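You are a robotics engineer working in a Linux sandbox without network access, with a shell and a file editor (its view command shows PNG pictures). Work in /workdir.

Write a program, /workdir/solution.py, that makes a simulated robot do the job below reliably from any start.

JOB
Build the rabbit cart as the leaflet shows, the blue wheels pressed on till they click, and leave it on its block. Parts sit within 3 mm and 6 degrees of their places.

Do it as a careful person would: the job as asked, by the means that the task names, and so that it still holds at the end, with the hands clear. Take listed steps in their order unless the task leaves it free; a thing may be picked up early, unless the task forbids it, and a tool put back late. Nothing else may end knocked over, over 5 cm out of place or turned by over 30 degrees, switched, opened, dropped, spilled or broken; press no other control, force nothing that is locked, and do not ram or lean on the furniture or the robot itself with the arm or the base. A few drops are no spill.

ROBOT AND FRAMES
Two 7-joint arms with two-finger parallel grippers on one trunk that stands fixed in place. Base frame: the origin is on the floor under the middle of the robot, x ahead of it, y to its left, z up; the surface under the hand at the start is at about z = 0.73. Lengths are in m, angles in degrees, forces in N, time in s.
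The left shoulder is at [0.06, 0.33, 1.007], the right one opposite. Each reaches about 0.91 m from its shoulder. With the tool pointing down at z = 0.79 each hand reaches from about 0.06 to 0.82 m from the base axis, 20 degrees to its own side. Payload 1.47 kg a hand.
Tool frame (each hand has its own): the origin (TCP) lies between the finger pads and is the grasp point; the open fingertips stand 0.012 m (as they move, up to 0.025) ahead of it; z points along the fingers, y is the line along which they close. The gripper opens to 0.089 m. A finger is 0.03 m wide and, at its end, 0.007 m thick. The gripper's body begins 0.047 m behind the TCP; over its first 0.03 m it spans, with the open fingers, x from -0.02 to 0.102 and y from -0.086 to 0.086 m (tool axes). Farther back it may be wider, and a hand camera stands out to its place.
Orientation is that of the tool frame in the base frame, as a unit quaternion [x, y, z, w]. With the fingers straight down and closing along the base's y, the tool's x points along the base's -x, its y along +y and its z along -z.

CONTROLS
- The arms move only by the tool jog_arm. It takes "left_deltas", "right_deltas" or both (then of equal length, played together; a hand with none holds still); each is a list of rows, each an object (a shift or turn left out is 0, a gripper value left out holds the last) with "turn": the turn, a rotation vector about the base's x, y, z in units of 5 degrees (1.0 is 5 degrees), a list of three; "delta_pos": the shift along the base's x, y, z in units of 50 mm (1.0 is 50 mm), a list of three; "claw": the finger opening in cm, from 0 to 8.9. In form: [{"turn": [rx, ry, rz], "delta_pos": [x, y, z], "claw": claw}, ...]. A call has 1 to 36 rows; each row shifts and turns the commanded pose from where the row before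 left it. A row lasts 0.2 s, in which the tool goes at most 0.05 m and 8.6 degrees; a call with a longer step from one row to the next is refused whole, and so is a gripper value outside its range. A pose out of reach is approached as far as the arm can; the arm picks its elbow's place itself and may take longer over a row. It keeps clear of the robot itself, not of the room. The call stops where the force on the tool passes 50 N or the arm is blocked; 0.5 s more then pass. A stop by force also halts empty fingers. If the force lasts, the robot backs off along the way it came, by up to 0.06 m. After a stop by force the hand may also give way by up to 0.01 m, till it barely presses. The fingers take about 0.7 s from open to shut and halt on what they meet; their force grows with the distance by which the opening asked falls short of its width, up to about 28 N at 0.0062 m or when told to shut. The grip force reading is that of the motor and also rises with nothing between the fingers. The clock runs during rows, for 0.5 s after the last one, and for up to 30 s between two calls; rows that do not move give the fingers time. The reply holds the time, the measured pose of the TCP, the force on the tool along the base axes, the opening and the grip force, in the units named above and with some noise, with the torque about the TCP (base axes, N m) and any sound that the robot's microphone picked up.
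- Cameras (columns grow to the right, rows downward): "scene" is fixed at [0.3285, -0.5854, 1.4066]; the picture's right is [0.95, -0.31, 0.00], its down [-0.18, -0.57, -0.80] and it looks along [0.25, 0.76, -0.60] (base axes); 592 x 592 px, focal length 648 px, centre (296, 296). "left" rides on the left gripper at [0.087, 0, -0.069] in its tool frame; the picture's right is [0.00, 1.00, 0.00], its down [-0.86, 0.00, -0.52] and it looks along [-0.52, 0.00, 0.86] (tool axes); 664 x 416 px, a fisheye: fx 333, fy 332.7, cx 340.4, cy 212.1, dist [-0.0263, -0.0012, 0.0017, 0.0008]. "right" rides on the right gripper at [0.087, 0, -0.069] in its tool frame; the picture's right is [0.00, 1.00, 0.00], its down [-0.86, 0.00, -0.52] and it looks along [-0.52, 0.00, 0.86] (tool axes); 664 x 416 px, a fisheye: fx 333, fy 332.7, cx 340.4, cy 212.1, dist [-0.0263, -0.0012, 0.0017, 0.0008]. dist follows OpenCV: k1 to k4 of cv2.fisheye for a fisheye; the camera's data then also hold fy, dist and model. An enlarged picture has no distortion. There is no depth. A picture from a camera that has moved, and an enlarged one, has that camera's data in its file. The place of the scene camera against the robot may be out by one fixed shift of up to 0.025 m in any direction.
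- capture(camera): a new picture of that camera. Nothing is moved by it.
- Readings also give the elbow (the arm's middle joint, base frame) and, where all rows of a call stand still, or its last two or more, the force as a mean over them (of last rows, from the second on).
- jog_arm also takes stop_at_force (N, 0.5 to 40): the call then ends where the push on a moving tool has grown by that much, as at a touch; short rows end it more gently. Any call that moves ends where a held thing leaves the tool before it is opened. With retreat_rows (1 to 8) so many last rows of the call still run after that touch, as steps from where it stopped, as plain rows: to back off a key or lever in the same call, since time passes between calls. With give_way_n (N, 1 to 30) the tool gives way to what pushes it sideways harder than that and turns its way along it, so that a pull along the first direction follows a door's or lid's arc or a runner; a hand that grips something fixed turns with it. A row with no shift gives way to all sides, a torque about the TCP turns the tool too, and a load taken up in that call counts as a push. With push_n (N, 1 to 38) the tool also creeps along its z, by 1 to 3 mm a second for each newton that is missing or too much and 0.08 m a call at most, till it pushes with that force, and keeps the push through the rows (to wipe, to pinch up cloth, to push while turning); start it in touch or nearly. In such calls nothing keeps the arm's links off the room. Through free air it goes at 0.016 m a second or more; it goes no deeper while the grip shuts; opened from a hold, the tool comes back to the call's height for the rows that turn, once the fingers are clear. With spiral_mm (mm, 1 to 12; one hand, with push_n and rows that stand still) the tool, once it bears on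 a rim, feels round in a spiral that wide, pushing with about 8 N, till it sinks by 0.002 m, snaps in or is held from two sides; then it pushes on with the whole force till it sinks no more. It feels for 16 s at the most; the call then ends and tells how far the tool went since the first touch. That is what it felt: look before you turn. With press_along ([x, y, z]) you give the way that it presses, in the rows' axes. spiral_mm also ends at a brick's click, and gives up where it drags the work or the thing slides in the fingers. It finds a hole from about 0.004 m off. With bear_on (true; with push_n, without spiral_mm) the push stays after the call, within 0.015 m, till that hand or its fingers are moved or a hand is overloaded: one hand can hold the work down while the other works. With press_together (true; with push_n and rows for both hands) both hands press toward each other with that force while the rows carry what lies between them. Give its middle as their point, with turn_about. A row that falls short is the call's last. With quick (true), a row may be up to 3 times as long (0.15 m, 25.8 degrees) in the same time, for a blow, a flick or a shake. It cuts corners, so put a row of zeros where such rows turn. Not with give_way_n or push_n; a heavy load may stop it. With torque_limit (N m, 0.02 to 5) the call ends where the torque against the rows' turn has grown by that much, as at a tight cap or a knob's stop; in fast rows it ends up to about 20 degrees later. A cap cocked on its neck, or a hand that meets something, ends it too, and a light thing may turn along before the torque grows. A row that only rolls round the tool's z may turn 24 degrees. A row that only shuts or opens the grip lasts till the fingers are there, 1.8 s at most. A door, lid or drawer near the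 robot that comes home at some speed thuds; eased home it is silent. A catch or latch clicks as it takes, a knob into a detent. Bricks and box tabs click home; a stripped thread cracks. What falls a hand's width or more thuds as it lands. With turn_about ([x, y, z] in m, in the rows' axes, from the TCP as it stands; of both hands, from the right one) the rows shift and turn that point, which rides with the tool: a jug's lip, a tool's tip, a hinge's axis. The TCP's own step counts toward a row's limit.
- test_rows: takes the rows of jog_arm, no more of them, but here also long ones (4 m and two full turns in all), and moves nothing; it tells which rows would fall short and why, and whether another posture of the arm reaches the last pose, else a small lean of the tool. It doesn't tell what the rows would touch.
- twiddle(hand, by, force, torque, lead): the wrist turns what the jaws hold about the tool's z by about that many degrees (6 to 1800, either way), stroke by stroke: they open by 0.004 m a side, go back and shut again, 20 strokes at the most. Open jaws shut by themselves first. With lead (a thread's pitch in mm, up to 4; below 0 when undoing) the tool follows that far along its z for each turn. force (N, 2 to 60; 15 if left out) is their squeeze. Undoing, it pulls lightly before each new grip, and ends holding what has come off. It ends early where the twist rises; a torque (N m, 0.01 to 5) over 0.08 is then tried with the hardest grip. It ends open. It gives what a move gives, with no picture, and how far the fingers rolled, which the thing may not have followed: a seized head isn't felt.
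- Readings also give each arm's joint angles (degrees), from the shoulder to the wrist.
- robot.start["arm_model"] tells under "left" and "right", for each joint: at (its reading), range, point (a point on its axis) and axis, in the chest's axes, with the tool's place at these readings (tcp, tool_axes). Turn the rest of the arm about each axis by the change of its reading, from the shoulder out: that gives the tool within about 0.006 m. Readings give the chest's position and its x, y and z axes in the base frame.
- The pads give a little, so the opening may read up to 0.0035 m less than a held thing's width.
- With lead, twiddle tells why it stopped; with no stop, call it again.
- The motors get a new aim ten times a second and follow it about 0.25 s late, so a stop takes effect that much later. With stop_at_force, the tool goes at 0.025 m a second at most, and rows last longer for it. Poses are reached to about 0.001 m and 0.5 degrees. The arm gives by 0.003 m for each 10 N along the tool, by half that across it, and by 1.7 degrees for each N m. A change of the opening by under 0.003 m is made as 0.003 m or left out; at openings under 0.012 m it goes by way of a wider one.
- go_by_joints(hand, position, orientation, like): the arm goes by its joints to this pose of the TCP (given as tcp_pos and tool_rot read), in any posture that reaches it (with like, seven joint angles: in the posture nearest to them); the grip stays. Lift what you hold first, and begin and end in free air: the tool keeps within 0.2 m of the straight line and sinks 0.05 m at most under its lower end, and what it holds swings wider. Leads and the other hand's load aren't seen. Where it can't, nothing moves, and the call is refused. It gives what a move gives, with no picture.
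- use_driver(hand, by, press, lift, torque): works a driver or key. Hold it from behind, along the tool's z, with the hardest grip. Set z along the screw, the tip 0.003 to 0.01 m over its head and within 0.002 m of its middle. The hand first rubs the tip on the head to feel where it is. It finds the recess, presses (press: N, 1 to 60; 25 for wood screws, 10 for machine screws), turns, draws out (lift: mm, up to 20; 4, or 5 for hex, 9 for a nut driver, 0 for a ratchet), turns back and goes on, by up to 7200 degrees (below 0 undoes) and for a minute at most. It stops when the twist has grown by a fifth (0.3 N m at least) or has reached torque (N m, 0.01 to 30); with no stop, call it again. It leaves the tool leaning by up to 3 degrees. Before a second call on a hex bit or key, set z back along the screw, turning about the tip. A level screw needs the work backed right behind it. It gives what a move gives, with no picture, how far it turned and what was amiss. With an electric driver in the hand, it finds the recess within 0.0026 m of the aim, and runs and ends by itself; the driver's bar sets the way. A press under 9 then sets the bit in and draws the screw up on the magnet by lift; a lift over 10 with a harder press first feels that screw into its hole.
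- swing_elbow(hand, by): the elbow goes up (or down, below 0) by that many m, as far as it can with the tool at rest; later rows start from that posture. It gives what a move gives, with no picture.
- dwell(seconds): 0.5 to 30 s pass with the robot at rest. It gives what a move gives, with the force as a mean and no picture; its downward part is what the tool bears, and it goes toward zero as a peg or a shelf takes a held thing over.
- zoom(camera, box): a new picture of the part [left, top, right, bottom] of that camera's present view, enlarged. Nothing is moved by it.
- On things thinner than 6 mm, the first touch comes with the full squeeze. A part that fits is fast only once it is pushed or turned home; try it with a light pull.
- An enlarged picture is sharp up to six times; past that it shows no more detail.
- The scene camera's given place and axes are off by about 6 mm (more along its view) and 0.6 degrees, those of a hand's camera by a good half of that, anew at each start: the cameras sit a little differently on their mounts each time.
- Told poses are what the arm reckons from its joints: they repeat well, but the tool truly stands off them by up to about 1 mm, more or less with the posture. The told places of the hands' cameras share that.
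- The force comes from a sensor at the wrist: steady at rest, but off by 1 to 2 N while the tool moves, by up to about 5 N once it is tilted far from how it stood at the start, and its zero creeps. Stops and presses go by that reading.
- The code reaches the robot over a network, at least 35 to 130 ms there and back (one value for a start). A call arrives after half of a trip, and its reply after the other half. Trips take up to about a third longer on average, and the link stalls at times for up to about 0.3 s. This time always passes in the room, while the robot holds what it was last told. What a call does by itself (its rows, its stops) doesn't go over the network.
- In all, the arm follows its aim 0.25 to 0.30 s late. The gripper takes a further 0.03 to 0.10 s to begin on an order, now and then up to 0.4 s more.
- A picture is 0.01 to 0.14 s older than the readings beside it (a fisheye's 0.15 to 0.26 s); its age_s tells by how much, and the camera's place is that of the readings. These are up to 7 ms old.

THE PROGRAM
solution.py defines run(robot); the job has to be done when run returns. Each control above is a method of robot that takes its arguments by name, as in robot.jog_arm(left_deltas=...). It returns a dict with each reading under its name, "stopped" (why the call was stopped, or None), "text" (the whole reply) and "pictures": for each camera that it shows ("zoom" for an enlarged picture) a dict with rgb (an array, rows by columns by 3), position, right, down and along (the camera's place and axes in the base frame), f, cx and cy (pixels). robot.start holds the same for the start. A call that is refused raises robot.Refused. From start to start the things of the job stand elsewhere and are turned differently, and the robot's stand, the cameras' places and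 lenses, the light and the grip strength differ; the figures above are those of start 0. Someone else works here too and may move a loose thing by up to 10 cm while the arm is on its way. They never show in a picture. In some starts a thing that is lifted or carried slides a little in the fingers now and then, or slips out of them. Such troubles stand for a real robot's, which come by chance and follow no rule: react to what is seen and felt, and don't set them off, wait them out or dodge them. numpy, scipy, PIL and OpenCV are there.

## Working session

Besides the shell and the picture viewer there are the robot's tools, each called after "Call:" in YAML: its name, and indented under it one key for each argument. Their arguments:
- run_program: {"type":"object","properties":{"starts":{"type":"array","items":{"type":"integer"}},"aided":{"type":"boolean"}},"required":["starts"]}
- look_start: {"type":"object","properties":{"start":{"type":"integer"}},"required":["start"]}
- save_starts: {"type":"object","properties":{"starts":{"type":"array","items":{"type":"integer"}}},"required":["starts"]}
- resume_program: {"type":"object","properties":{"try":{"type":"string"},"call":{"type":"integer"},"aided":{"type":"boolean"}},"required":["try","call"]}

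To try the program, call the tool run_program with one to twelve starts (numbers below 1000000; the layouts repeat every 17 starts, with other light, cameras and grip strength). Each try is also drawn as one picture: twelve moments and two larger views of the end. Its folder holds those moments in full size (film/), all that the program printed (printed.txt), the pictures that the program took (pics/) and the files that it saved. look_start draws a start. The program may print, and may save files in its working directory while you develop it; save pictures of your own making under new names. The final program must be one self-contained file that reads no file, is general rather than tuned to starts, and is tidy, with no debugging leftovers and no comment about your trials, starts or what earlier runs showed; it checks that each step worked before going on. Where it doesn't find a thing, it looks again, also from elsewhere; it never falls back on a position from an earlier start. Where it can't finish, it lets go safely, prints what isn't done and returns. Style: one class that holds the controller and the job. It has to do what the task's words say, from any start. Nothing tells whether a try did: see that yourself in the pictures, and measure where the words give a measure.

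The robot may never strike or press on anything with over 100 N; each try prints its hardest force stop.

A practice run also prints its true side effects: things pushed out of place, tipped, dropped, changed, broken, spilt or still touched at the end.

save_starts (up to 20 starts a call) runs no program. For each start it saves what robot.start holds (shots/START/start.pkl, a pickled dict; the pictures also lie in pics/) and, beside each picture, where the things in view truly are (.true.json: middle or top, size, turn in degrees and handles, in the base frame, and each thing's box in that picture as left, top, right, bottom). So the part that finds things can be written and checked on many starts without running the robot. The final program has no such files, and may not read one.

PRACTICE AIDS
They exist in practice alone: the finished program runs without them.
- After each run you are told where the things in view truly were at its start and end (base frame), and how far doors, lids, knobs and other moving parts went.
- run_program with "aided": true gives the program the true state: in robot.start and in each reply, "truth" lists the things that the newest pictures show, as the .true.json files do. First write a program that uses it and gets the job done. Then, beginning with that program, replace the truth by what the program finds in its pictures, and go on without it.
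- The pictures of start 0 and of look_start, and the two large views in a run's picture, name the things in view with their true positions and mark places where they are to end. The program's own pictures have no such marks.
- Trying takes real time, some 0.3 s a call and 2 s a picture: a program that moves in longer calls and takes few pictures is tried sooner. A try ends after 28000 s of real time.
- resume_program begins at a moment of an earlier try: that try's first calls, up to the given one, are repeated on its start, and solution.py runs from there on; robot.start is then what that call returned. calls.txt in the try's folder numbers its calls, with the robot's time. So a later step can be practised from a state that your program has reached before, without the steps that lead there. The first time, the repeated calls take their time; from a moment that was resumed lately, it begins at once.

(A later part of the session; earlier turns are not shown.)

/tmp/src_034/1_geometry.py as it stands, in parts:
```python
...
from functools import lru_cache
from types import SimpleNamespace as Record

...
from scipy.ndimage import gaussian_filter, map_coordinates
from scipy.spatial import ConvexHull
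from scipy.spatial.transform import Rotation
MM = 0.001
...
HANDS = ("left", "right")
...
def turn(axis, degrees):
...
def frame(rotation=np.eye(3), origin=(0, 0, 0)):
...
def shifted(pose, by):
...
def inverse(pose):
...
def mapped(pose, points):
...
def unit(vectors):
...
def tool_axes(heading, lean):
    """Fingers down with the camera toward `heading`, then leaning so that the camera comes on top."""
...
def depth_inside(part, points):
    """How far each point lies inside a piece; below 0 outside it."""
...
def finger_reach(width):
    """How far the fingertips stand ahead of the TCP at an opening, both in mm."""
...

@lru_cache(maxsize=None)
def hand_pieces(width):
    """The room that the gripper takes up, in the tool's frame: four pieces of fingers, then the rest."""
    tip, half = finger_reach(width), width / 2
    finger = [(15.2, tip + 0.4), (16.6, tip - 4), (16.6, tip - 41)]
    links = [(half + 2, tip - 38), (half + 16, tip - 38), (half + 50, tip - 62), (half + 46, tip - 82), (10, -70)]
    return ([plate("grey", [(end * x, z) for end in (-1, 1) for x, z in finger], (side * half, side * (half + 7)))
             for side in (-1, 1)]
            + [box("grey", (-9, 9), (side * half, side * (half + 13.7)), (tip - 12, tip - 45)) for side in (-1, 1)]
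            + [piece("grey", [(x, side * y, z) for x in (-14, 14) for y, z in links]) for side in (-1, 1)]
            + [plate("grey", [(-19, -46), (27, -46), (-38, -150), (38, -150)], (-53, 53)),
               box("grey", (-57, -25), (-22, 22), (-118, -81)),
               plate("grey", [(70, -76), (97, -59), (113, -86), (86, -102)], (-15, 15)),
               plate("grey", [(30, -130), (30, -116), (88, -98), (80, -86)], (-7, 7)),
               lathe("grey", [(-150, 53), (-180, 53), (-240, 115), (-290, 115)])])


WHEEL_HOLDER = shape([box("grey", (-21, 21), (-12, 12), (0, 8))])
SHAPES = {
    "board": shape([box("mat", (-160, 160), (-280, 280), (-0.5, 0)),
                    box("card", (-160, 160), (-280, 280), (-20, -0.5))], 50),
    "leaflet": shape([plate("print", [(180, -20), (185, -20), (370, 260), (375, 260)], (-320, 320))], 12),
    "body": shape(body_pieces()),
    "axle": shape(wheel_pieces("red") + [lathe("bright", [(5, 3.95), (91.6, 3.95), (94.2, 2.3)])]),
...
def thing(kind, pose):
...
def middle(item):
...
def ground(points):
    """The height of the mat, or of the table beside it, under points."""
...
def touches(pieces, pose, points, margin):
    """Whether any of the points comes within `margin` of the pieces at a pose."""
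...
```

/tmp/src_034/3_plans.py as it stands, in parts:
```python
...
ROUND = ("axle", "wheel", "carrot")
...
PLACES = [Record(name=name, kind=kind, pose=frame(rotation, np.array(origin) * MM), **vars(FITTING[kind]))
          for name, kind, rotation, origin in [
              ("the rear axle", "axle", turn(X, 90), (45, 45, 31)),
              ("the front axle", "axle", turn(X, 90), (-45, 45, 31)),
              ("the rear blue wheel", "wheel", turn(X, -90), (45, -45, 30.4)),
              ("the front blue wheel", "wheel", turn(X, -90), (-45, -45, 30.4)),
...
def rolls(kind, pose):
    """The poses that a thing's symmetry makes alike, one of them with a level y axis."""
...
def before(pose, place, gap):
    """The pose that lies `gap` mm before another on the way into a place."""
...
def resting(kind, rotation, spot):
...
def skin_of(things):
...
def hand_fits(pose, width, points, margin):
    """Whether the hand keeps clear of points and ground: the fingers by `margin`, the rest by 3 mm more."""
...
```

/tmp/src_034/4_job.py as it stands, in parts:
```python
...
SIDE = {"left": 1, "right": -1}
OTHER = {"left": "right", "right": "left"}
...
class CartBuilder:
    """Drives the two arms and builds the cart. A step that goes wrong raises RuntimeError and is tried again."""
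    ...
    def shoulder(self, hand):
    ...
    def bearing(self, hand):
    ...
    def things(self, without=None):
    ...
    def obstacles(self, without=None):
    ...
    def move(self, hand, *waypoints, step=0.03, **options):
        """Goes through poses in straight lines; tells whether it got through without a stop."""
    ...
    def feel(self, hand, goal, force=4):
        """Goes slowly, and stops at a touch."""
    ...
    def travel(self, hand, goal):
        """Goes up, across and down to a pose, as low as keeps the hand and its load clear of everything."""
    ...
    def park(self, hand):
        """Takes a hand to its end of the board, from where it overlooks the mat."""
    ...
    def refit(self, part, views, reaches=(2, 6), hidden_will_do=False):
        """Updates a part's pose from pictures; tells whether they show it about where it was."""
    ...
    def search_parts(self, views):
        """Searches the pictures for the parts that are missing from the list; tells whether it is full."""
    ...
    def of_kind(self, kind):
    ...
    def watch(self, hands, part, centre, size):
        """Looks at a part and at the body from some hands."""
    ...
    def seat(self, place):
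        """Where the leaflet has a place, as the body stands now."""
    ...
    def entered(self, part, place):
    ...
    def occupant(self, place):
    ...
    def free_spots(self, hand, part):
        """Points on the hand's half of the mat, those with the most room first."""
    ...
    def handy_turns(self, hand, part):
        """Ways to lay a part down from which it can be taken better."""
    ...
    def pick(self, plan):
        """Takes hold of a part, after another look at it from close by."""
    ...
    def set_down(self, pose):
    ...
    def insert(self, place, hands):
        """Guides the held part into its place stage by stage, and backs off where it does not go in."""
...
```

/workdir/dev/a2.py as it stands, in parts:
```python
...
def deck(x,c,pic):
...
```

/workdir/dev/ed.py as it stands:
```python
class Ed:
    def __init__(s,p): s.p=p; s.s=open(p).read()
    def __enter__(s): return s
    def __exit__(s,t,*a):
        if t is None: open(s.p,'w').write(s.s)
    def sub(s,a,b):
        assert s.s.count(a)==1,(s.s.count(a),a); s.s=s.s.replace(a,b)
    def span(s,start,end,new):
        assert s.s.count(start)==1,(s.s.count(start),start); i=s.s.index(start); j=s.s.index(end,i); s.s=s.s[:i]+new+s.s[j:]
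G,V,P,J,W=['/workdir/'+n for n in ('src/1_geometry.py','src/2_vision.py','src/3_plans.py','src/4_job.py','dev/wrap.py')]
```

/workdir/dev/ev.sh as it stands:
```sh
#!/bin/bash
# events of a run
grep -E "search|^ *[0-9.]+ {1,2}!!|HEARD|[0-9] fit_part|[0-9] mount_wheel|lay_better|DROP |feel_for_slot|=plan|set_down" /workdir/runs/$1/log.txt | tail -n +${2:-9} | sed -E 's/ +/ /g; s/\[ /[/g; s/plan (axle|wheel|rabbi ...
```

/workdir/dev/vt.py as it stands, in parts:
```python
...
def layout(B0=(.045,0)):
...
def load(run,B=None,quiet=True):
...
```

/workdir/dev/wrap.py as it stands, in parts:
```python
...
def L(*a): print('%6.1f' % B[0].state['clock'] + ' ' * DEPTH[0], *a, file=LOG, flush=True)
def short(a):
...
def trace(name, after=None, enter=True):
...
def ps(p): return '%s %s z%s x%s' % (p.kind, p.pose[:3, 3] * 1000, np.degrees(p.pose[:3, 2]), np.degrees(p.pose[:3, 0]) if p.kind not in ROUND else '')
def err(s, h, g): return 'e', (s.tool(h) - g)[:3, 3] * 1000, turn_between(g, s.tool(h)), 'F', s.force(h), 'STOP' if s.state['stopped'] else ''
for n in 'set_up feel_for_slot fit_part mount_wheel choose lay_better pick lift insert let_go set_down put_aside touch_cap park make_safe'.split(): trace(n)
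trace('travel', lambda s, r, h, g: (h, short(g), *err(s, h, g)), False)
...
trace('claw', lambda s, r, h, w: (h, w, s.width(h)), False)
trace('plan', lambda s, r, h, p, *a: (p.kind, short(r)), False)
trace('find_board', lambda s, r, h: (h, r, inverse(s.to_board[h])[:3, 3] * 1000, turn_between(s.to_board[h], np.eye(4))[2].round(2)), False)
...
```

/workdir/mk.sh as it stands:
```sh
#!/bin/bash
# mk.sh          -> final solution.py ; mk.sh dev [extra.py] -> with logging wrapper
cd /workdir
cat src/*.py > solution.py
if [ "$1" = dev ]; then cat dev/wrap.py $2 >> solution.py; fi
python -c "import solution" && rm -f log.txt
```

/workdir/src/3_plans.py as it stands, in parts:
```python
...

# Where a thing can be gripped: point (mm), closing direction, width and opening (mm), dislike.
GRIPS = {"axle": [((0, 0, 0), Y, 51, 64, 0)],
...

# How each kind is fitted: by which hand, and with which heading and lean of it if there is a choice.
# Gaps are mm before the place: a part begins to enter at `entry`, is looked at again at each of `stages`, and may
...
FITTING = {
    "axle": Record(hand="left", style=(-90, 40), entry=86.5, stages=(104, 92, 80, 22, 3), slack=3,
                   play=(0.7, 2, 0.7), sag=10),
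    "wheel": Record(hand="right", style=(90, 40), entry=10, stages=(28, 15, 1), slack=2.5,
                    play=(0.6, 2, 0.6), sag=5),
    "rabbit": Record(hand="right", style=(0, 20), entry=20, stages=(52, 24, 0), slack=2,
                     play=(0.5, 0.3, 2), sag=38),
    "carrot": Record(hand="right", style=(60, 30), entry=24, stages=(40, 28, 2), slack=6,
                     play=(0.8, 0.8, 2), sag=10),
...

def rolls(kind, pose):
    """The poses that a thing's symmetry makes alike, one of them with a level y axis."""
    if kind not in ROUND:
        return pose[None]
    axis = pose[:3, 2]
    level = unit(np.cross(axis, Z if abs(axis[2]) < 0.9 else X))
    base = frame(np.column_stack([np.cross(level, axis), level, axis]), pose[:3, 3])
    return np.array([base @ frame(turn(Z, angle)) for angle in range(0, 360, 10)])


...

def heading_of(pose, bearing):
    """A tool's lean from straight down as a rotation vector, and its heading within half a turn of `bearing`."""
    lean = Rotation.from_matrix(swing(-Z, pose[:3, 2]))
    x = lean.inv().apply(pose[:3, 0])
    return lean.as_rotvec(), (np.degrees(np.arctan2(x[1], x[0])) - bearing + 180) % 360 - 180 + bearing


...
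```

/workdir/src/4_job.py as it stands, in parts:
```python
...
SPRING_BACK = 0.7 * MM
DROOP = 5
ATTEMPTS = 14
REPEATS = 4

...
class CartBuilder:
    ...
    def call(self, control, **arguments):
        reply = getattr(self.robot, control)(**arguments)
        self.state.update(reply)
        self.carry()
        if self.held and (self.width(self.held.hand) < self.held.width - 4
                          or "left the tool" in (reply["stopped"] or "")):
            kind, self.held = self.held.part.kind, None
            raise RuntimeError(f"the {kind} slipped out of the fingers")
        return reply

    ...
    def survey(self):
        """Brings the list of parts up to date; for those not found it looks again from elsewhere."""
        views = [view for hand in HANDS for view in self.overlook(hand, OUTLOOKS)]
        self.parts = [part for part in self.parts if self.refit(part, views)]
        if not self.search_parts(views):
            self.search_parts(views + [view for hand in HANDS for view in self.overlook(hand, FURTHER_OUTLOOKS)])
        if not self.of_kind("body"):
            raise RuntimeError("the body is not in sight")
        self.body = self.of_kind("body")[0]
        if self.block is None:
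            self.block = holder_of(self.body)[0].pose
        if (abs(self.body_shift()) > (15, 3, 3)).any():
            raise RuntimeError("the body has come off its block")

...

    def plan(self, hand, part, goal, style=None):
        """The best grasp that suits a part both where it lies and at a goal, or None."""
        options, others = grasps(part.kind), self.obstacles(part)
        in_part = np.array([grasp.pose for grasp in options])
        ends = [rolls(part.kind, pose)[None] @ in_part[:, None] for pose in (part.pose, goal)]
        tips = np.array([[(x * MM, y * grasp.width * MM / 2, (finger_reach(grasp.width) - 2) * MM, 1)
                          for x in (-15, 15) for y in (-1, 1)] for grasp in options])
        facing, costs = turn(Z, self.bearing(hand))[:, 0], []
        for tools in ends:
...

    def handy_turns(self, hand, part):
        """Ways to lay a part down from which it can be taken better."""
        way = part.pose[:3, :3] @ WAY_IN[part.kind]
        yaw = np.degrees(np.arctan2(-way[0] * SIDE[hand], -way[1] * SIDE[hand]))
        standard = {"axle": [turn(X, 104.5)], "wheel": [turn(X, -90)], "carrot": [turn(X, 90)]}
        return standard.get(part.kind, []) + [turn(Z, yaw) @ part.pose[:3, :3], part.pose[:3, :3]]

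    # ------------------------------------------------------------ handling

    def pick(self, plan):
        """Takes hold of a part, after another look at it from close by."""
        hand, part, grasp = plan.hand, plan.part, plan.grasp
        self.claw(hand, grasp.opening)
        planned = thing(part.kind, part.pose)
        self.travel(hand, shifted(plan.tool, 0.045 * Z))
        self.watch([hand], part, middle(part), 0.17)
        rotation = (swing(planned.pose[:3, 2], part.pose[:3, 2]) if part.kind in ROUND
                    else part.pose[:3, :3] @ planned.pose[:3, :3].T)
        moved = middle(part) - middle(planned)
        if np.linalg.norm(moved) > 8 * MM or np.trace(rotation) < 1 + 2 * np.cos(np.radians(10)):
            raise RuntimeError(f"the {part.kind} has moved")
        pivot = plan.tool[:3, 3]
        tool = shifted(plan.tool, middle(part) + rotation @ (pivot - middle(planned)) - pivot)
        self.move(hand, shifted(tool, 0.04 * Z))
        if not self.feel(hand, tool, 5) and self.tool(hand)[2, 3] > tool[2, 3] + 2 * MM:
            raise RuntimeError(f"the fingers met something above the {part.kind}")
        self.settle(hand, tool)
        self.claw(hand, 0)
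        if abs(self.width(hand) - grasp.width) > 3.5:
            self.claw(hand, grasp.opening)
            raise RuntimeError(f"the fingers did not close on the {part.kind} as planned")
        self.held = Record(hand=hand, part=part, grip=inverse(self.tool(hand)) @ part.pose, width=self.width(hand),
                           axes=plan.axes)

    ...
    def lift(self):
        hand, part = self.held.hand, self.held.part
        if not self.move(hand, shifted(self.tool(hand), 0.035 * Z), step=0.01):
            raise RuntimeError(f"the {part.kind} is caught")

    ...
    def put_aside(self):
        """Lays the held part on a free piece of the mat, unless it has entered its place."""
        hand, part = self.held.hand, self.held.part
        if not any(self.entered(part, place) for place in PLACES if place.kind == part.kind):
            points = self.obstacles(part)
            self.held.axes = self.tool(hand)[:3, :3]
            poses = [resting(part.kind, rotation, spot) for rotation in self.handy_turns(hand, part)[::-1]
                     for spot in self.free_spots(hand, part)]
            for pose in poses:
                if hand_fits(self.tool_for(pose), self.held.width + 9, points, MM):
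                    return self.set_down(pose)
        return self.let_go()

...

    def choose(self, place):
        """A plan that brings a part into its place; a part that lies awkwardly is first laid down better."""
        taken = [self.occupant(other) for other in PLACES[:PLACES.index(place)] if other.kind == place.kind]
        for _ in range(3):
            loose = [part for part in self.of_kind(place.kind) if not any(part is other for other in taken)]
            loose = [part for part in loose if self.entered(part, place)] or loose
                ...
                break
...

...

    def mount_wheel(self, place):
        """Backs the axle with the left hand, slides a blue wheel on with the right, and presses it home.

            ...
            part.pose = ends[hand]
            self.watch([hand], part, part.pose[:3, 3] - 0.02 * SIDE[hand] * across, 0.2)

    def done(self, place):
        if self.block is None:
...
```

```bash
cd /workdir; cat > /tmp/e.py <<'E'
exec(open('/workdir/dev/ed.py').read())
with Ed(P) as e:
    e.span("# Where a thing can be gripped", "# How each kind is fitted", '''# Where on the pads a grip may lie: across and behind the fingertip (mm), dislike.
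# The edge of a flat thing that lies on the mat is reached only by the very tips.
PADS = [(2, 10, 0), (6, 7, 0.5), (9.5, 4.5, 1), (1, 4, 1.2), (12, 3, 3), (1, 2.5, 3.5)]
TIPS = [(2, 10, 0), (9.5, 4.5, 0.5), (1, 1.2, 1), (8, 1.2, 1.2), (13.5, 2, 1.5), (14.5, 0.9, 2),
        (1, 0.2, 2.5), (8, 0.2, 2.7), (15.2, 0, 3.5)]

# The rabbit's edge has opposite points (x, z) on its ears, on its tab and across its body.
RABBIT_EDGES = [(-18.7, 85.6, 3.6, 81.8), (-11.1, 8, 11.1, 8), (-25.3, 23.6, 32.9, 32.1), (-25.1, 22.5, 24.9, 45.9),
                (-8.4, 0, 12.8, 56.4), (-11.1, 3.3, 31.8, 35), (15, 21.2, -28.2, 62.3), (32.5, 28.8, -29.7, 60.3),
                (-25.5, 46.5, 2.1, 91.5)]

# How a thing can be gripped: the points that the two pads touch, how much wider they open (mm), pads, dislike.
RIM_GRIP = (0, -25.5, 0), (0, 25.5, 0), 13, PADS, 0
GRIPS = {"axle": [RIM_GRIP, ((0, -4, 50), (0, 4, 50), 14, PADS, 6)],
         "wheel": [RIM_GRIP, ((17, 0, -6), (17, 0, 6), 12, PADS[:3], 6)],
         "carrot": [((0, -9, 44), (0, 9, 44), 14, PADS, 0)],
         "rabbit": [((0, -2.5, 46), (0, 2.5, 46), 19, PADS, 0)]
         + [((x, 0, z), (u, 0, w), 9, TIPS, 6) for x, z, u, w in RABBIT_EDGES]}

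# How a loose thing can rest on the mat.
RESTS = {"axle": [turn(X, 104.5)], "wheel": [turn(X, -90), turn(X, 180)], "carrot": [turn(X, 90)],
         "rabbit": [turn(X, 90), turn(X, -90)]}

''')
    e.sub("# How each kind is fitted: by which hand, and with which heading and lean of it if there is a choice.",
          "# How each kind is fitted: by which hands, the first one if it can, and with which heading and lean (as for\n# the left hand) if there is a choice.")
    e.sub('hand="left", style=(-90, 40)', 'hands=["left"], style=(-90, 40)')
    e.sub('hand="right", style=(90, 40)', 'hands=["right"], style=(-90, 40)')
    e.sub('hand="right", style=(0, 20)', 'hands=["right", "left"], style=(0, 20)')
    e.sub('hand="right", style=(60, 30)', 'hands=["right", "left"], style=(-60, 30)')
    e.span('@lru_cache(maxsize=None)\ndef grasps', 'def rolls', '''@lru_cache(maxsize=None)
def grasps(kind):
    """Tool poses in a thing's frame; each comes with its fingertips' corners and a key for its direction."""
    found = []
    for number, (first, second, spare, pads, dislike) in enumerate(GRIPS[kind]):
        across, width = unit(np.subtract(second, first)), np.linalg.norm(np.subtract(second, first))
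        ahead = unit(Z - across[2] * across) if across[2] < 1 else X
        tips = np.array([(x, y * width / 2, finger_reach(width) - 2) for x in (-15, 15) for y in (-1, 1)]) * MM
        sides = (1,) if kind in ROUND and not across[2] else (1, -1)
        for side, angle, (x, back, awkward), edge in product(sides, range(0, 360, 10), pads, (-1, 1)):
            rotation = np.column_stack([np.cross(side * across, ahead), side * across, ahead]) @ turn(Y, angle)
            origin = np.add(first, second) / 2 - rotation @ (edge * x, 0, finger_reach(width) - back)
            pose = frame(rotation, origin * MM)
            found.append(Record(pose=pose, tips=mapped(pose, tips), width=width, opening=width + spare,
                                dislike=dislike + awkward, key=(number, side, angle)))
    return found


''')
    e.sub('''def heading_of(''', '''def way_out(part, others, tool, width):
    """The shortest shift after which a held part can go straight up; it may lie under something."""
    skin, points = skin_of([part]), skin_of(others)
    for item in others:
        local = mapped(inverse(item.pose), skin)
        skin = skin[np.max([depth_inside(piece, local) for piece in item.pieces], axis=0) < -0.5 * MM]

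    def clear(start, end):
        steps = np.linspace(start, end, int(np.linalg.norm(end - start) / (3 * MM)) + 2)
        swept = (skin[::2] + steps[:, None]).reshape(-1, 3)
        return (not any(touches(item.pieces, item.pose, swept, -MM) for item in others)
                and all(hand_fits(shifted(tool, step), width, points, -MM) for step in steps[2::2]))

    slants = [turn(Z, heading) @ turn(Y, lean) @ Z for lean in (45, 70, 87) for heading in range(0, 360, 30)]
    shifts = [np.zeros(3)] + [length * MM * slant for length in (12, 22, 35, 50, 70) for slant in slants]
    return next((shift for shift in shifts if clear(0 * shift, shift) and clear(shift, shift + 0.08 * Z)), shifts[0])


def heading_of(''')
with Ed(G) as e:
    e.sub("from types import", "from itertools import product, takewhile\nfrom types import")
    e.sub("import ConvexHull", "import ConvexHull, cKDTree")
with Ed(J) as e:
    e.sub("DROOP = 5\n", "DROOP = 5\nWORST_COST = 45\n")
    e.span("    def plan(self, hand, part, goal", "    # ------------------------------------------------------------ handling", '''    def stance(self, hand, part, pose, picking, style=None):
        """What each grasp costs, in each roll, for picking a part up at a pose or for putting it there."""
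        options, turns = grasps(part.kind), rolls(part.kind, pose)
        tools = turns[None] @ np.array([grasp.pose for grasp in options])[:, None]
        tips = np.einsum("rij,gkj->grki", turns[:, :3, :3], [grasp.tips for grasp in options]) + pose[:3, 3]
        x, y, z, origin = np.moveaxis(tools[..., :3, :], -1, 0)
        facing, lean = turn(Z, self.bearing(hand))[:, 0], np.degrees(np.arccos(np.clip(-z[..., 2], -1, 1)))
        forward = unit(x + z * x[..., 2:]) @ facing
        costs = (np.maximum(lean - 40, 0) / 12 + np.maximum(-forward - 0.3, 0) * 4 + (x[..., 2] < -0.1)
                 + np.maximum(-z @ facing - 0.2, 0) * 5)
        if picking:
            costs += abs(y[..., 2]) * 8 + [[grasp.dislike] for grasp in options]
        if style is not None:
            style = self.block[:3, :3] @ tool_axes(style[0] * SIDE[hand], style[1])
            alike = np.einsum("grij,ij->gr", tools[..., :3, :3], style)
            costs += (0.005 if picking else 0.07) * np.degrees(np.arccos(np.clip((alike - 1) / 2, -1, 1)))
        possible = ((lean < 72) & (forward > -0.9) & (tips[..., 2] > ground(tips)).all(-1)
                    & within_reach(origin - self.shoulder(hand), z))
        return Record(hand=hand, part=part, pose=pose, turns=turns, picking=picking, checked=set(), reached={},
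                      costs=np.where(possible, costs, np.inf))

    def usable(self, stance, grasp, roll, others):
        """Whether the hand can come down to a grasp, shut or open there, and go up again."""
        tool, own = stance.turns[roll] @ grasp.pose, skin_of([thing(stance.part.kind, stance.pose)])
        opening = grasp.opening if stance.picking else grasp.width + 8
        if not (all(hand_fits(shifted(tool, lift * Z), opening, points, 0.8 * MM)
                    for lift in (0, 0.008, 0.016, 0.028, 0.04, 0.06) for points in (own, others))
                and hand_fits(tool, grasp.width, others, 0.5 * MM) and hand_fits(tool, grasp.width + 3, own, 0)):
            return False
        if (grasp.key, roll) not in stance.reached:
            stance.reached[grasp.key, roll] = len(stance.reached) < 40 and self.reaches(stance.hand, tool)
        return stance.reached[grasp.key, roll]

    def plan(self, start, end):
        """The best grasp that suits two stances, or None; grasps are checked only when their turn comes."""
        options, others = grasps(start.part.kind), self.obstacles(start.part)
        while True:
            totals = start.costs.min(1) + end.costs.min(1)
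            g = totals.argmin()
            if totals[g] > WORST_COST:
                return None
            for stance in (start, end):
                roll = stance.costs[g].argmin()
                if (g, roll) not in stance.checked and not self.usable(stance, options[g], roll, others):
                    stance.costs[g, roll] = np.inf
                    break
                stance.checked.add((g, roll))
            else:
                tool, last = (stance.turns[stance.costs[g].argmin()] @ options[g].pose for stance in (start, end))
                return Record(part=start.part, hand=start.hand, grasp=options[g], cost=totals[g], goal=end.pose,
                              tool=tool, axes=last[:3, :3])

    def first_leg(self, routes):
        """The plan that begins the cheapest route that can be taken; a route's legs are pairs of stances."""
        def least_cost(route):
            return sum((start.costs.min(1) + end.costs.min(1)).min() for start, end in route)

        best, lowest = None, WORST_COST
        for route in sorted(routes, key=least_cost):
            if least_cost(route) < lowest:
                plans = list(takewhile(bool, (self.plan(*leg) for leg in route)))
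                if len(plans) == len(route) and least_cost(route) < lowest:
                    best, lowest = plans[0], least_cost(route)
        return best

    def free_poses(self, hand, part, rotations):
        """Ways to lay a part on roomy pieces of the mat, those near a hand first."""
        points = skin_of(self.things(part)[1:])
        spots = np.array(list(product(np.arange(-0.1, 0.09, 0.015), np.arange(-0.21, 0.22, 0.015))))
        room = cKDTree(points[:, :2]).query(spots)[0]
        chosen = []
        for k in np.argsort(0.1 * np.linalg.norm(spots - self.shoulder(hand)[:2], axis=1) - np.minimum(room, 0.065)):
            if room[k] > 0.035 and all(np.linalg.norm(spots[k] - spot) > 0.07 for spot in chosen):
                chosen.append(spots[k])
        poses = [resting(part.kind, rotation, spot) for spot in chosen[:4] for rotation in rotations]
        return [pose for pose in poses if not touches([SHAPES[part.kind].hull], pose, points, 8 * MM)]

    def fitting_stances(self, place, part):
        """For each hand that may do it, the stance in which a part is put into its place."""
        goal, stances = before(self.seat(place), place, place.stages[-1]), {}
        for rank, hand in enumerate(place.hands):
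            stances[hand] = self.stance(hand, part, goal, False, place.style)
            stances[hand].costs += 6 * rank
        return stances

    def direct_plan(self, place, parts):
        return self.first_leg([[(self.stance(hand, part, part.pose, True, place.style), end)] for part in parts
                               for hand, end in self.fitting_stances(place, part).items()])

    def detour_plan(self, place, part):
        """A plan that lays a part down so that it can then be fitted, or else just takes it into the open."""
        starts = [self.stance(hand, part, part.pose, True) for hand in HANDS]
        routes, rests = [], [turn(Z, yaw) @ rest for rest in RESTS[part.kind] for yaw in (0, 90, 180, 270)]
        for hand, end in self.fitting_stances(place, part).items():
            for pose in self.free_poses(hand, part, rests):
                fitting = self.stance(hand, part, pose, True, place.style), end
                routes += [[(start, self.stance(start.hand, part, pose, False)), fitting] for start in starts]
        return self.first_leg(routes) or self.first_leg(
            [[(start, self.stance(start.hand, part, pose, False))] for start in starts
             for pose in self.free_poses(place.hands[0], part, [part.pose[:3, :3]])
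             if np.linalg.norm(pose[:3, 3] - part.pose[:3, 3]) > 0.04])

''')
    e.sub("        if abs(self.width(hand) - grasp.width) > 3.5:", "        if not -4.5 < self.width(hand) - grasp.width < 3.5:")
    e.sub('''        if not self.move(hand, shifted(self.tool(hand), 0.035 * Z), step=0.01):
            raise''', '''        shift = way_out(part, self.things(part), self.tool(hand), self.held.width)
        if shift.any():
            self.feel(hand, shifted(self.tool(hand), shift), 3)
        if not self.move(hand, shifted(self.tool(hand), 0.035 * Z), step=0.01):
            raise''')
    e.sub('''            poses = [resting(part.kind, rotation, spot) for rotation in self.handy_turns(hand, part)[::-1]
                     for spot in self.free_spots(hand, part)]
            for pose in poses:
''', '''            for pose in self.free_poses(hand, part, [part.pose[:3, :3]]):
''')
    e.span("    def choose(self, place):", "    def mount_wheel", '''    def candidates(self, place):
        """The parts that may go into a place: one that has entered it, else one that lies about, else any."""
        taken = [self.occupant(other) for other in PLACES[:PLACES.index(place)] if other.kind == place.kind]
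        loose = [part for part in self.of_kind(place.kind) if not any(part is other for other in taken)]
        if not loose:
            raise RuntimeError(f"no {place.kind} is in sight")
        holders = [item.pose[:2, 3] for item in self.fixtures if item.kind == f"{place.kind} holder"]
        astray = [part for part in loose if all(np.linalg.norm(part.pose[:2, 3] - spot) > 0.02 for spot in holders)]
        return [part for part in loose if self.entered(part, place)] or astray or loose

    def choose(self, place):
        """A plan that brings a part into its place; a part that lies awkwardly is first laid down better."""
        parts = self.candidates(place)
        for _ in range(4):
            plan = self.direct_plan(place, parts)
            if plan:
                return plan
            for hand in HANDS:
                self.park(hand)
            plan = next(filter(None, (self.detour_plan(place, part) for part in parts)), None)
            if not plan:
                break
            self.pick(plan)
            self.lift()
            self.set_down(plan.goal)
            self.watch([plan.hand], plan.part, middle(plan.part), 0.2)
            self.park(plan.hand)
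        raise RuntimeError(f"the {place.kind} lies where it cannot be gripped")

    def stand_by(self, hand):
        """Takes a hand to where its camera looks across the deck."""
        side = SIDE[hand]
        self.travel(hand, frame(tool_axes(-90 * side, 60), self.block[:3, 3] + (-0.03, 0.16 * side, 0.11)))

    def fit_part(self, place):
        """Puts a part in; for those that go in from above, the other hand's camera helps."""
        plan = self.choose(place)
        other, hands = OTHER[plan.hand], [plan.hand] if place.kind == "axle" else HANDS
        if other in hands and middle(plan.part)[1] * SIDE[other] < 0.03:
            self.stand_by(other)
        else:
            self.park(other)
        self.pick(plan)
        self.insert(place, hands)
        self.watch(hands, plan.part, middle(plan.part), 0.2)

''')
    e.sub('''- 0.02 * SIDE[hand] * across, 0.2)
''', '''- 0.02 * SIDE[hand] * across, 0.2)
        self.stand_by("left")
''')
    e.sub('''        self.parts = [part for part in self.parts if self.refit(part, views)]
        if not self.search_parts(views):
''', '''        doubtful = [part for part in self.parts if not self.refit(part, views)]
        self.search_parts(views)
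        gone = [part for part in doubtful if not self.refit(part, views)]
        self.parts = [part for part in self.parts if not any(part is other for other in gone)]
        if len(self.parts) < len(PLACES) and not (gone and self.search_parts(views)):
''')
    e.sub('''            kind, self.held = self.held.part.kind, None
            raise RuntimeError(f"the {kind} slipped out of the fingers")''', '''            lost, self.held = self.held.part, None
            self.parts = [part for part in self.parts if part is not lost]
            raise RuntimeError(f"the {lost.kind} slipped out of the fingers")''')
with Ed(P) as e:
    e.sub('''def way_out(''', '''def within_reach(from_shoulder, pointing):
    """Whether the stretched arm is long enough for tools at these places that point these ways."""
    wrist = from_shoulder - 0.247 * pointing
    along = (wrist * pointing).sum(-1)
    return np.hypot(along, np.linalg.norm(np.cross(wrist, pointing), axis=-1) - 0.076) < 0.64


def way_out(''')
with Ed(W) as e:
    e.sub("choose lay_better pick", "choose pick")
    e.sub("trace('plan', lambda s, r, h, p, *a: (p.kind, short(r)), False)", "for n in ('direct_plan', 'detour_plan'): trace(n, lambda s, r, *a: (r and r.hand, short(r), 'goal', r and ps(thing(r.part.kind, r.goal))), False)\n_wo = way_out\ndef way_out(*a):\n    r = _wo(*a)\n    if r.any(): L('WAYOUT', r * 1000)\n    return r")
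E
python /tmp/e.py; ./mk.sh dev; sed -i 's/lay_better|/WAYOUT|detour_plan|direct_plan|/; s/|=plan|/|/; s/cut -c1-150/cut -c1-210/' dev/ev.sh
cat > dev/off.py <<'E'
exec(open('/workdir/dev/vt.py').read())
import importlib.util
def hl(p):
    l, h = heading_of(p, 0); return '(h%.0f l%.0f,%.0f)' % (h, *np.degrees(l[:2]))
def show(a): return 'None' if a is None else '%s %s %s cost %.1f' % (a.hand, a.part.kind, a.grasp.key, a.cost) + ' pad %s tool %s %s -> %s' % (np.round(inverse(a.grasp.pose)[:3, 3] * 1000), np.round(a.tool[:3, 3] * 1000), hl(a.tool), hl(frame(a.axes))) + ' goal %s z%s' % (np.round(a.goal[:3,3]*1000), np.round(a.goal[:3,2],1))
ST=pickle.load(open('/workdir/shots/0/start.pkl','rb'))
def rig(b):
    b.nreach=0
    def reaches(hand,pose): b.nreach+=1; return True
    b.reaches=reaches; return b
def mock(B=(.66,.05),stage=0):
    b=CartBuilder(Record(start=ST)); T,F=layout()
    for t in T:
        if t.kind in('axle','wheel'): t.pose[2,3]=.0255
    b.parts=T; b.fixtures+=F[1:]; b.body=T[0]; b.block=T[0].pose.copy()
    b.to_board={h:frame(origin=-np.array([B[0]-.045,B[1],.75])) for h in HANDS}
    for k,place in zip((1,2,4,3,None,5,7,6),PLACES[:stage]):
        if k: T[k].pose=b.body.pose@place.pose
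    return rig(b)
def restored(run,clock):
    d=min(pickle.load(open('/workdir/runs/%s/states.pkl'%run,'rb')),key=lambda s:abs(s[1]-clock)+.01*(s[0]=='survey'))[2]
    b=CartBuilder(Record(start=ST)); vars(b).update(d); b.held=None
    b.fixtures=[thing(*t) for t in d['fixtures']]; b.parts=[thing(*t) for t in d['parts']]; b.body=b.of_kind('body')[0]
    return rig(b)
def solve(b,place,say=print):
    parts=b.candidates(place)
    for k in range(4):
        t0=time.time(); b.nreach=0; p=b.direct_plan(place,parts); direct=p is not None
        p=p or next(filter(None,(b.detour_plan(place,q) for q in parts)),None)
        out=None if p is None else np.round(1000*way_out(p.part,b.things(p.part),p.tool,p.grasp.width))
        say('  ','direct' if direct else 'detour',show(p),'out',out,'%.1fs'%(time.time()-t0),b.nreach)
        if p is None: return None
        if direct: return p
        p.part.pose=p.goal
if __name__=='__main__':
  for B in ((.66,.05),(.76,0),(.56,-.1)):
    b=mock(B); print(B)
    for place in PLACES:
        if place.kind=='body': continue
        p=solve(b,place); p.part.pose=b.body.pose@place.pose
E
python dev/off.py; grep -h "=plan" runs/034_start46/log.txt runs/034_start36/log.txt runs/034_start44/log.txt | cut -c1-150
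```

```text
(0.66, 0.05)
   direct left axle (0, 1, 310) cost 1.0 pad [ 9.  0. 18.] tool [-105.  268.   33.] (h-90 l-40,-0) -> (h-90 l-40,-0) goal [90. 48. 31.] z[ 0. -1.  0.] out [0. 0. 0.] 0.8s 6
   direct left axle (0, 1, 310) cost 1.0 pad [ 9.  0. 18.] tool [-105.  123.   33.] (h-90 l-40,-0) -> (h-90 l-40,-0) goal [ 0. 48. 31.] z[ 0. -1.  0.] out [0. 0. 0.] 0.4s 3
   direct right wheel (0, 1, 300) cost 1.8 pad [ 9.  0. 18.] tool [-105.  -78.   36.] (h90 l30,0) -> (h90 l30,0) goal [ 90. -46.  30.] z[0. 1. 0.] out [0. 0. 0.] 0.9s 8
   direct right wheel (0, 1, 290) cost 2.5 pad [ 9.  0. 18.] tool [-105. -141.   39.] (h90 l20,0) -> (h90 l20,0) goal [  0. -46.  30.] z[0. 1. 0.] out [0. 0. 0.] 0.5s 4
   direct right rabbit (0, -1, 200) cost 0.0 pad [-18.   0.  58.] tool [-108. -195.   60.] (h0 l0,-20) -> (h0 l0,-20) goal [15.  0. 50.] z[0. 0. 1.] out [0. 0. 0.] 1.1s 2
   direct right carrot (0, 1, 200) cost 0.8 pad [-17.   0.  56.] tool [ -17. -243.   58.] (h60 l17,-10) -> (h60 l17,-10) goal [83. 15. 48.] z[0. 0. 1.] out [0. 0. 0.] 0.6s 7
   direct right carrot (0, 1, 210) cost 1.2 pad [-23.   0.  59.] tool [  55. -248.   62.] (h60 l26,-15) -> (h60 l26,-15) goal [ 83. -15.  48.] z[0. 0. 1.] out [0. 0. 0.] 0.4s 4
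(0.76, 0)
   direct left axle (0, 1, 290) cost 5.1 pad [12.  0. 19.] tool [-105.  267.   39.] (h-90 l-20,-0) -> (h-94 l-20,-19) goal [90. 48. 31.] z[ 0. -1.  0.] out [0. 0. 0.] 2.6s 14
   direct left axle (0, 1, 310) cost 1.0 pad [ 9.  0. 18.] tool [-105.  123.   33.] (h-90 l-40,-0) -> (h-90 l-40,-0) goal [ 0. 48. 31.] z[ 0. -1.  0.] out [0. 0. 0.] 0.3s 3
   direct right wheel (0, 1, 300) cost 4.6 pad [12.  0. 19.] tool [-105.  -81.   36.] (h90 l30,0) -> (h95 l31,-18) goal [ 90. -46.  30.] z[0. 1. 0.] out [0. 0. 0.] 2.0s 13
   direct right wheel (0, 1, 290) cost 2.5 pad [ 9.  0. 18.] tool [-105. -141.   39.] (h90 l20,0) -> (h90 l20,0) goal [  0. -46.  30.] z[0. 1. 0.] out [0. 0. 0.] 0.5s 4
   direct right rabbit (0, -1, 200) cost 0.0 pad [-18.   0.  58.] tool [-108. -195.   60.] (h0 l0,-20) -> (h0 l0,-20) goal [15.  0. 50.] z[0. 0. 1.] out [0. 0. 0.] 0.2s 2
   direct right carrot (0, 1, 210) cost 1.2 pad [-28.   0.  56.] tool [ -17. -243.   62.] (h60 l26,-15) -> (h50 l23,-19) goal [83. 15. 48.] z[0. 0. 1.] out [0. 0. 0.] 0.6s 7
   direct right carrot (0, 1, 210) cost 1.2 pad [-23.   0.  59.] tool [  55. -248.   62.] (h60 l26,-15) -> (h60 l26,-15) goal [ 83. -15.  48.] z[0. 0. 1.] out [0. 0. 0.] 0.3s 3
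(0.56, -0.1)
   direct left axle (0, 1, 310) cost 1.0 pad [ 9.  0. 18.] tool [-105.  268.   33.] (h-90 l-40,-0) -> (h-90 l-40,-0) goal [90. 48. 31.] z[ 0. -1.  0.] out [0. 0. 0.] 0.6s 6
   direct left axle (0, 1, 310) cost 1.0 pad [ 9.  0. 18.] tool [-105.  123.   33.] (h-90 l-40,-0) -> (h-90 l-40,-0) goal [ 0. 48. 31.] z[ 0. -1.  0.] out [0. 0. 0.] 0.3s 3
   direct right wheel (0, 1, 300) cost 1.8 pad [ 9.  0. 18.] tool [-105.  -78.   36.] (h90 l30,0) -> (h90 l30,0) goal [ 90. -46.  30.] z[0. 1. 0.] out [0. 0. 0.] 0.9s 8
   direct right wheel (0, 1, 290) cost 2.5 pad [ 9.  0. 18.] tool [-105. -141.   39.] (h90 l20,0) -> (h90 l20,0) goal [  0. -46.  30.] z[0. 1. 0.] out [0. 0. 0.] 0.5s 4
   direct right rabbit (0, -1, 200) cost 0.0 pad [-18.   0.  58.] tool [-108. -195.   60.] (h0 l0,-20) -> (h0 l0,-20) goal [15.  0. 50.] z[0. 0. 1.] out [0. 0. 0.] 0.2s 2
   direct right carrot (0, 1, 200) cost 0.8 pad [-17.   0.  56.] tool [ -17. -243.   58.] (h60 l17,-10) -> (h60 l17,-10) goal [83. 15. 48.] z[0. 0. 1.] out [0. 0. 0.] 0.5s 7
   direct right carrot (0, 1, 210) cost 1.2 pad [-23.   0.  59.] tool [  55. -248.   62.] (h60 l26,-15) -> (h60 l26,-15) goal [ 83. -15.  48.] z[0. 0. 1.] out [0. 0. 0.] 0.4s 4
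  44.6   =plan axle plan axle (51, 1, 310) cost 1.0 pad [ 9.5  0.  17.7] tool [-104.8  122.8   32.9] (h-90 l-40,0) -> (h-90 l-40,0) 0.2s
  44.6   =plan axle plan axle (51, 1, 310) cost 1.0 pad [ 9.5  0.  17.7] tool [-104.9  267.8   32.9] (h-90 l-40,0) -> (h-90 l-40,0) 0.2s
 111.5   =plan axle plan axle (51, 1, 310) cost 1.0 pad [ 9.5  0.  17.7] tool [-104.9  267.8   32.9] (h-90 l-40,0) -> (h-90 l-40,0) 0.3s
 151.6   =plan wheel plan wheel (51, 1, 300) cost 1.7 pad [ 9.5  0.  17.7] tool [-104.7  -78.    35.9] (h90 l30,0) -> (h90 l30,-0) 0.4s
 151.6   =plan wheel plan wheel (51, 1, 290) cost 2.5 pad [ 9.5  0.  17.7] tool [-104.8 -140.9   38.9] (h90 l20,-0) -> (h90 l20,-0) 0.3s
 230.3   =plan wheel plan wheel (51, 1, 290) cost 2.5 pad [ 9.5  0.  17.7] tool [-104.8 -140.9   38.9] (h90 l20,-0) -> (h90 l20,0) 0.3s
 312.4   =plan rabbit plan rabbit (5, -1, 200) cost 0.0 pad [-17.7   0.   57.5] tool [-108.  -194.8   59.8] (h-0 l-0,-20) -> (h0 l0,-20) 0.1s
 357.9   =plan carrot plan carrot (18, 1, 200) cost 0.8 pad [-17.   0.  56.] tool [  58.6 -242.5   58.2] (h60 l17,-10) -> (h60 l17,-10) 0.1s
 357.9   =plan carrot plan carrot (18, 1, 200) cost 0.8 pad [-17.   0.  56.] tool [ -16.5 -242.6   58.2] (h60 l18,-10) -> (h60 l17,-10) 0.1s
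 395.6   =plan carrot plan carrot (18, 1, 210) cost 1.3 pad [-23.    0.   58.8] tool [ -19.6 -248.1   62.1] (h60 l26,-15) -> (h60 l26,-15) 0.3s
  54.7   =plan axle plan axle (51, 1, 290) cost 5.1 pad [12.   0.  19.2] tool [-104.8  122.    39.6] (h-90 l-20,0) -> (h-94 l-20,-19) 2.1s
  54.7   =plan axle plan axle (51, 1, 290) cost 5.1 pad [12.   0.  19.2] tool [-104.9  266.9   39.5] (h-90 l-20,0) -> (h-94 l-20,-19) 2.1s
 129.2   =plan axle plan axle (51, 1, 310) cost 1.0 pad [ 9.5  0.  17.7] tool [-104.9  267.8   33. ] (h-90 l-40,0) -> (h-91 l-40,0) 0.2s
 166.1   =plan wheel plan wheel (51, 1, 300) cost 4.6 pad [12.   0.  19.2] tool [-104.8  -80.9   36. ] (h90 l31,-0) -> (h95 l30,-18) 1.6s
 166.1   =plan wheel plan wheel (51, 1, 290) cost 5.1 pad [12.   0.  19.2] tool [-104.9 -143.7   39.5] (h90 l20,-0) -> (h93 l20,-19) 1.4s
 255.2   =plan wheel plan wheel (51, 1, 290) cost 2.5 pad [ 9.5  0.  17.7] tool [-104.9 -140.9   38.9] (h90 l20,-0) -> (h90 l20,0) 0.4s
 352.8   =plan rabbit plan rabbit (5, -1, 200) cost 0.0 pad [-17.7   0.   57.5] tool [-108.  -194.8   59.9] (h-0 l0,-20) -> (h0 l0,-20) 0.1s
 398.1   =plan carrot plan carrot (18, 1, 210) cost 1.4 pad [-24.    0.   52.8] tool [  57.4 -244.6   57.5] (h60 l26,-15) -> (h40 l19,-23) 0.6s
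 398.1   =plan carrot plan carrot (18, 1, 210) cost 1.4 pad [-24.    0.   52.8] tool [ -17.6 -244.7   57. ] (h60 l25,-15) -> (h40 l19,-23) 0.5s
 438.4   =plan carrot plan carrot (18, 1, 220) cost 1.1 pad [-30.3   0.   48.4] tool [  56.2 -246.6   56.3] (h60 l35,-20) -> (h70 l38,-14) 0.3s
  52.6   =plan axle plan axle (51, 1, 310) cost 1.0 pad [ 9.5  0.  17.7] tool [-104.7  122.8   33.3] (h-90 l-40,0) -> (h-90 l-40,0) 0.2s
  52.6   =plan axle plan axle (51, 1, 310) cost 1.0 pad [ 9.5  0.  17.7] tool [-104.8  267.7   33.4] (h-90 l-40,0) -> (h-90 l-40,0) 0.2s
 124.3   =plan axle plan axle (51, 1, 310) cost 1.0 pad [ 9.5  0.  17.7] tool [-104.8  267.7   33.4] (h-90 l-40,0) -> (h-90 l-40,0) 0.2s
 162.5   =plan wheel plan wheel (51, 1, 300) cost 1.8 pad [ 9.5  0.  17.7] tool [-104.8  -77.9   36.4] (h90 l30,-0) -> (h90 l30,0) 0.3s
 162.5   =plan wheel plan wheel (51, 1, 290) cost 2.5 pad [ 9.5  0.  17.7] tool [-104.9 -140.8   39.3] (h89 l19,-0) -> (h90 l20,0) 0.3s
 244.5   =plan wheel plan wheel (51, 1, 290) cost 2.5 pad [ 9.5  0.  17.7] tool [-104.9 -140.8   39.3] (h89 l19,-0) -> (h91 l20,0) 0.3s
 324.9   =plan rabbit plan rabbit (5, -1, 200) cost 0.1 pad [-17.7   0.   57.5] tool [-107.9 -194.7   60. ] (h-0 l0,-20) -> (h0 l0,-20) 0.1s
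 369.2   =plan carrot plan carrot (18, 1, 210) cost 0.7 pad [-24.    0.   52.8] tool [  57.4 -244.6   57.7] (h60 l26,-15) -> (h50 l23,-19) 0.2s
 369.2   =plan carrot plan carrot (18, 1, 210) cost 0.7 pad [-24.    0.   52.8] tool [ -17.8 -244.7   57.9] (h60 l27,-15) -> (h50 l23,-19) 0.2s
 408.1   =plan carrot plan carrot (18, 1, 210) cost 1.3 pad [-23.    0.   58.8] tool [ -19.7 -248.1   62.6] (h60 l27,-15) -> (h60 l26,-15) 0.3s
```

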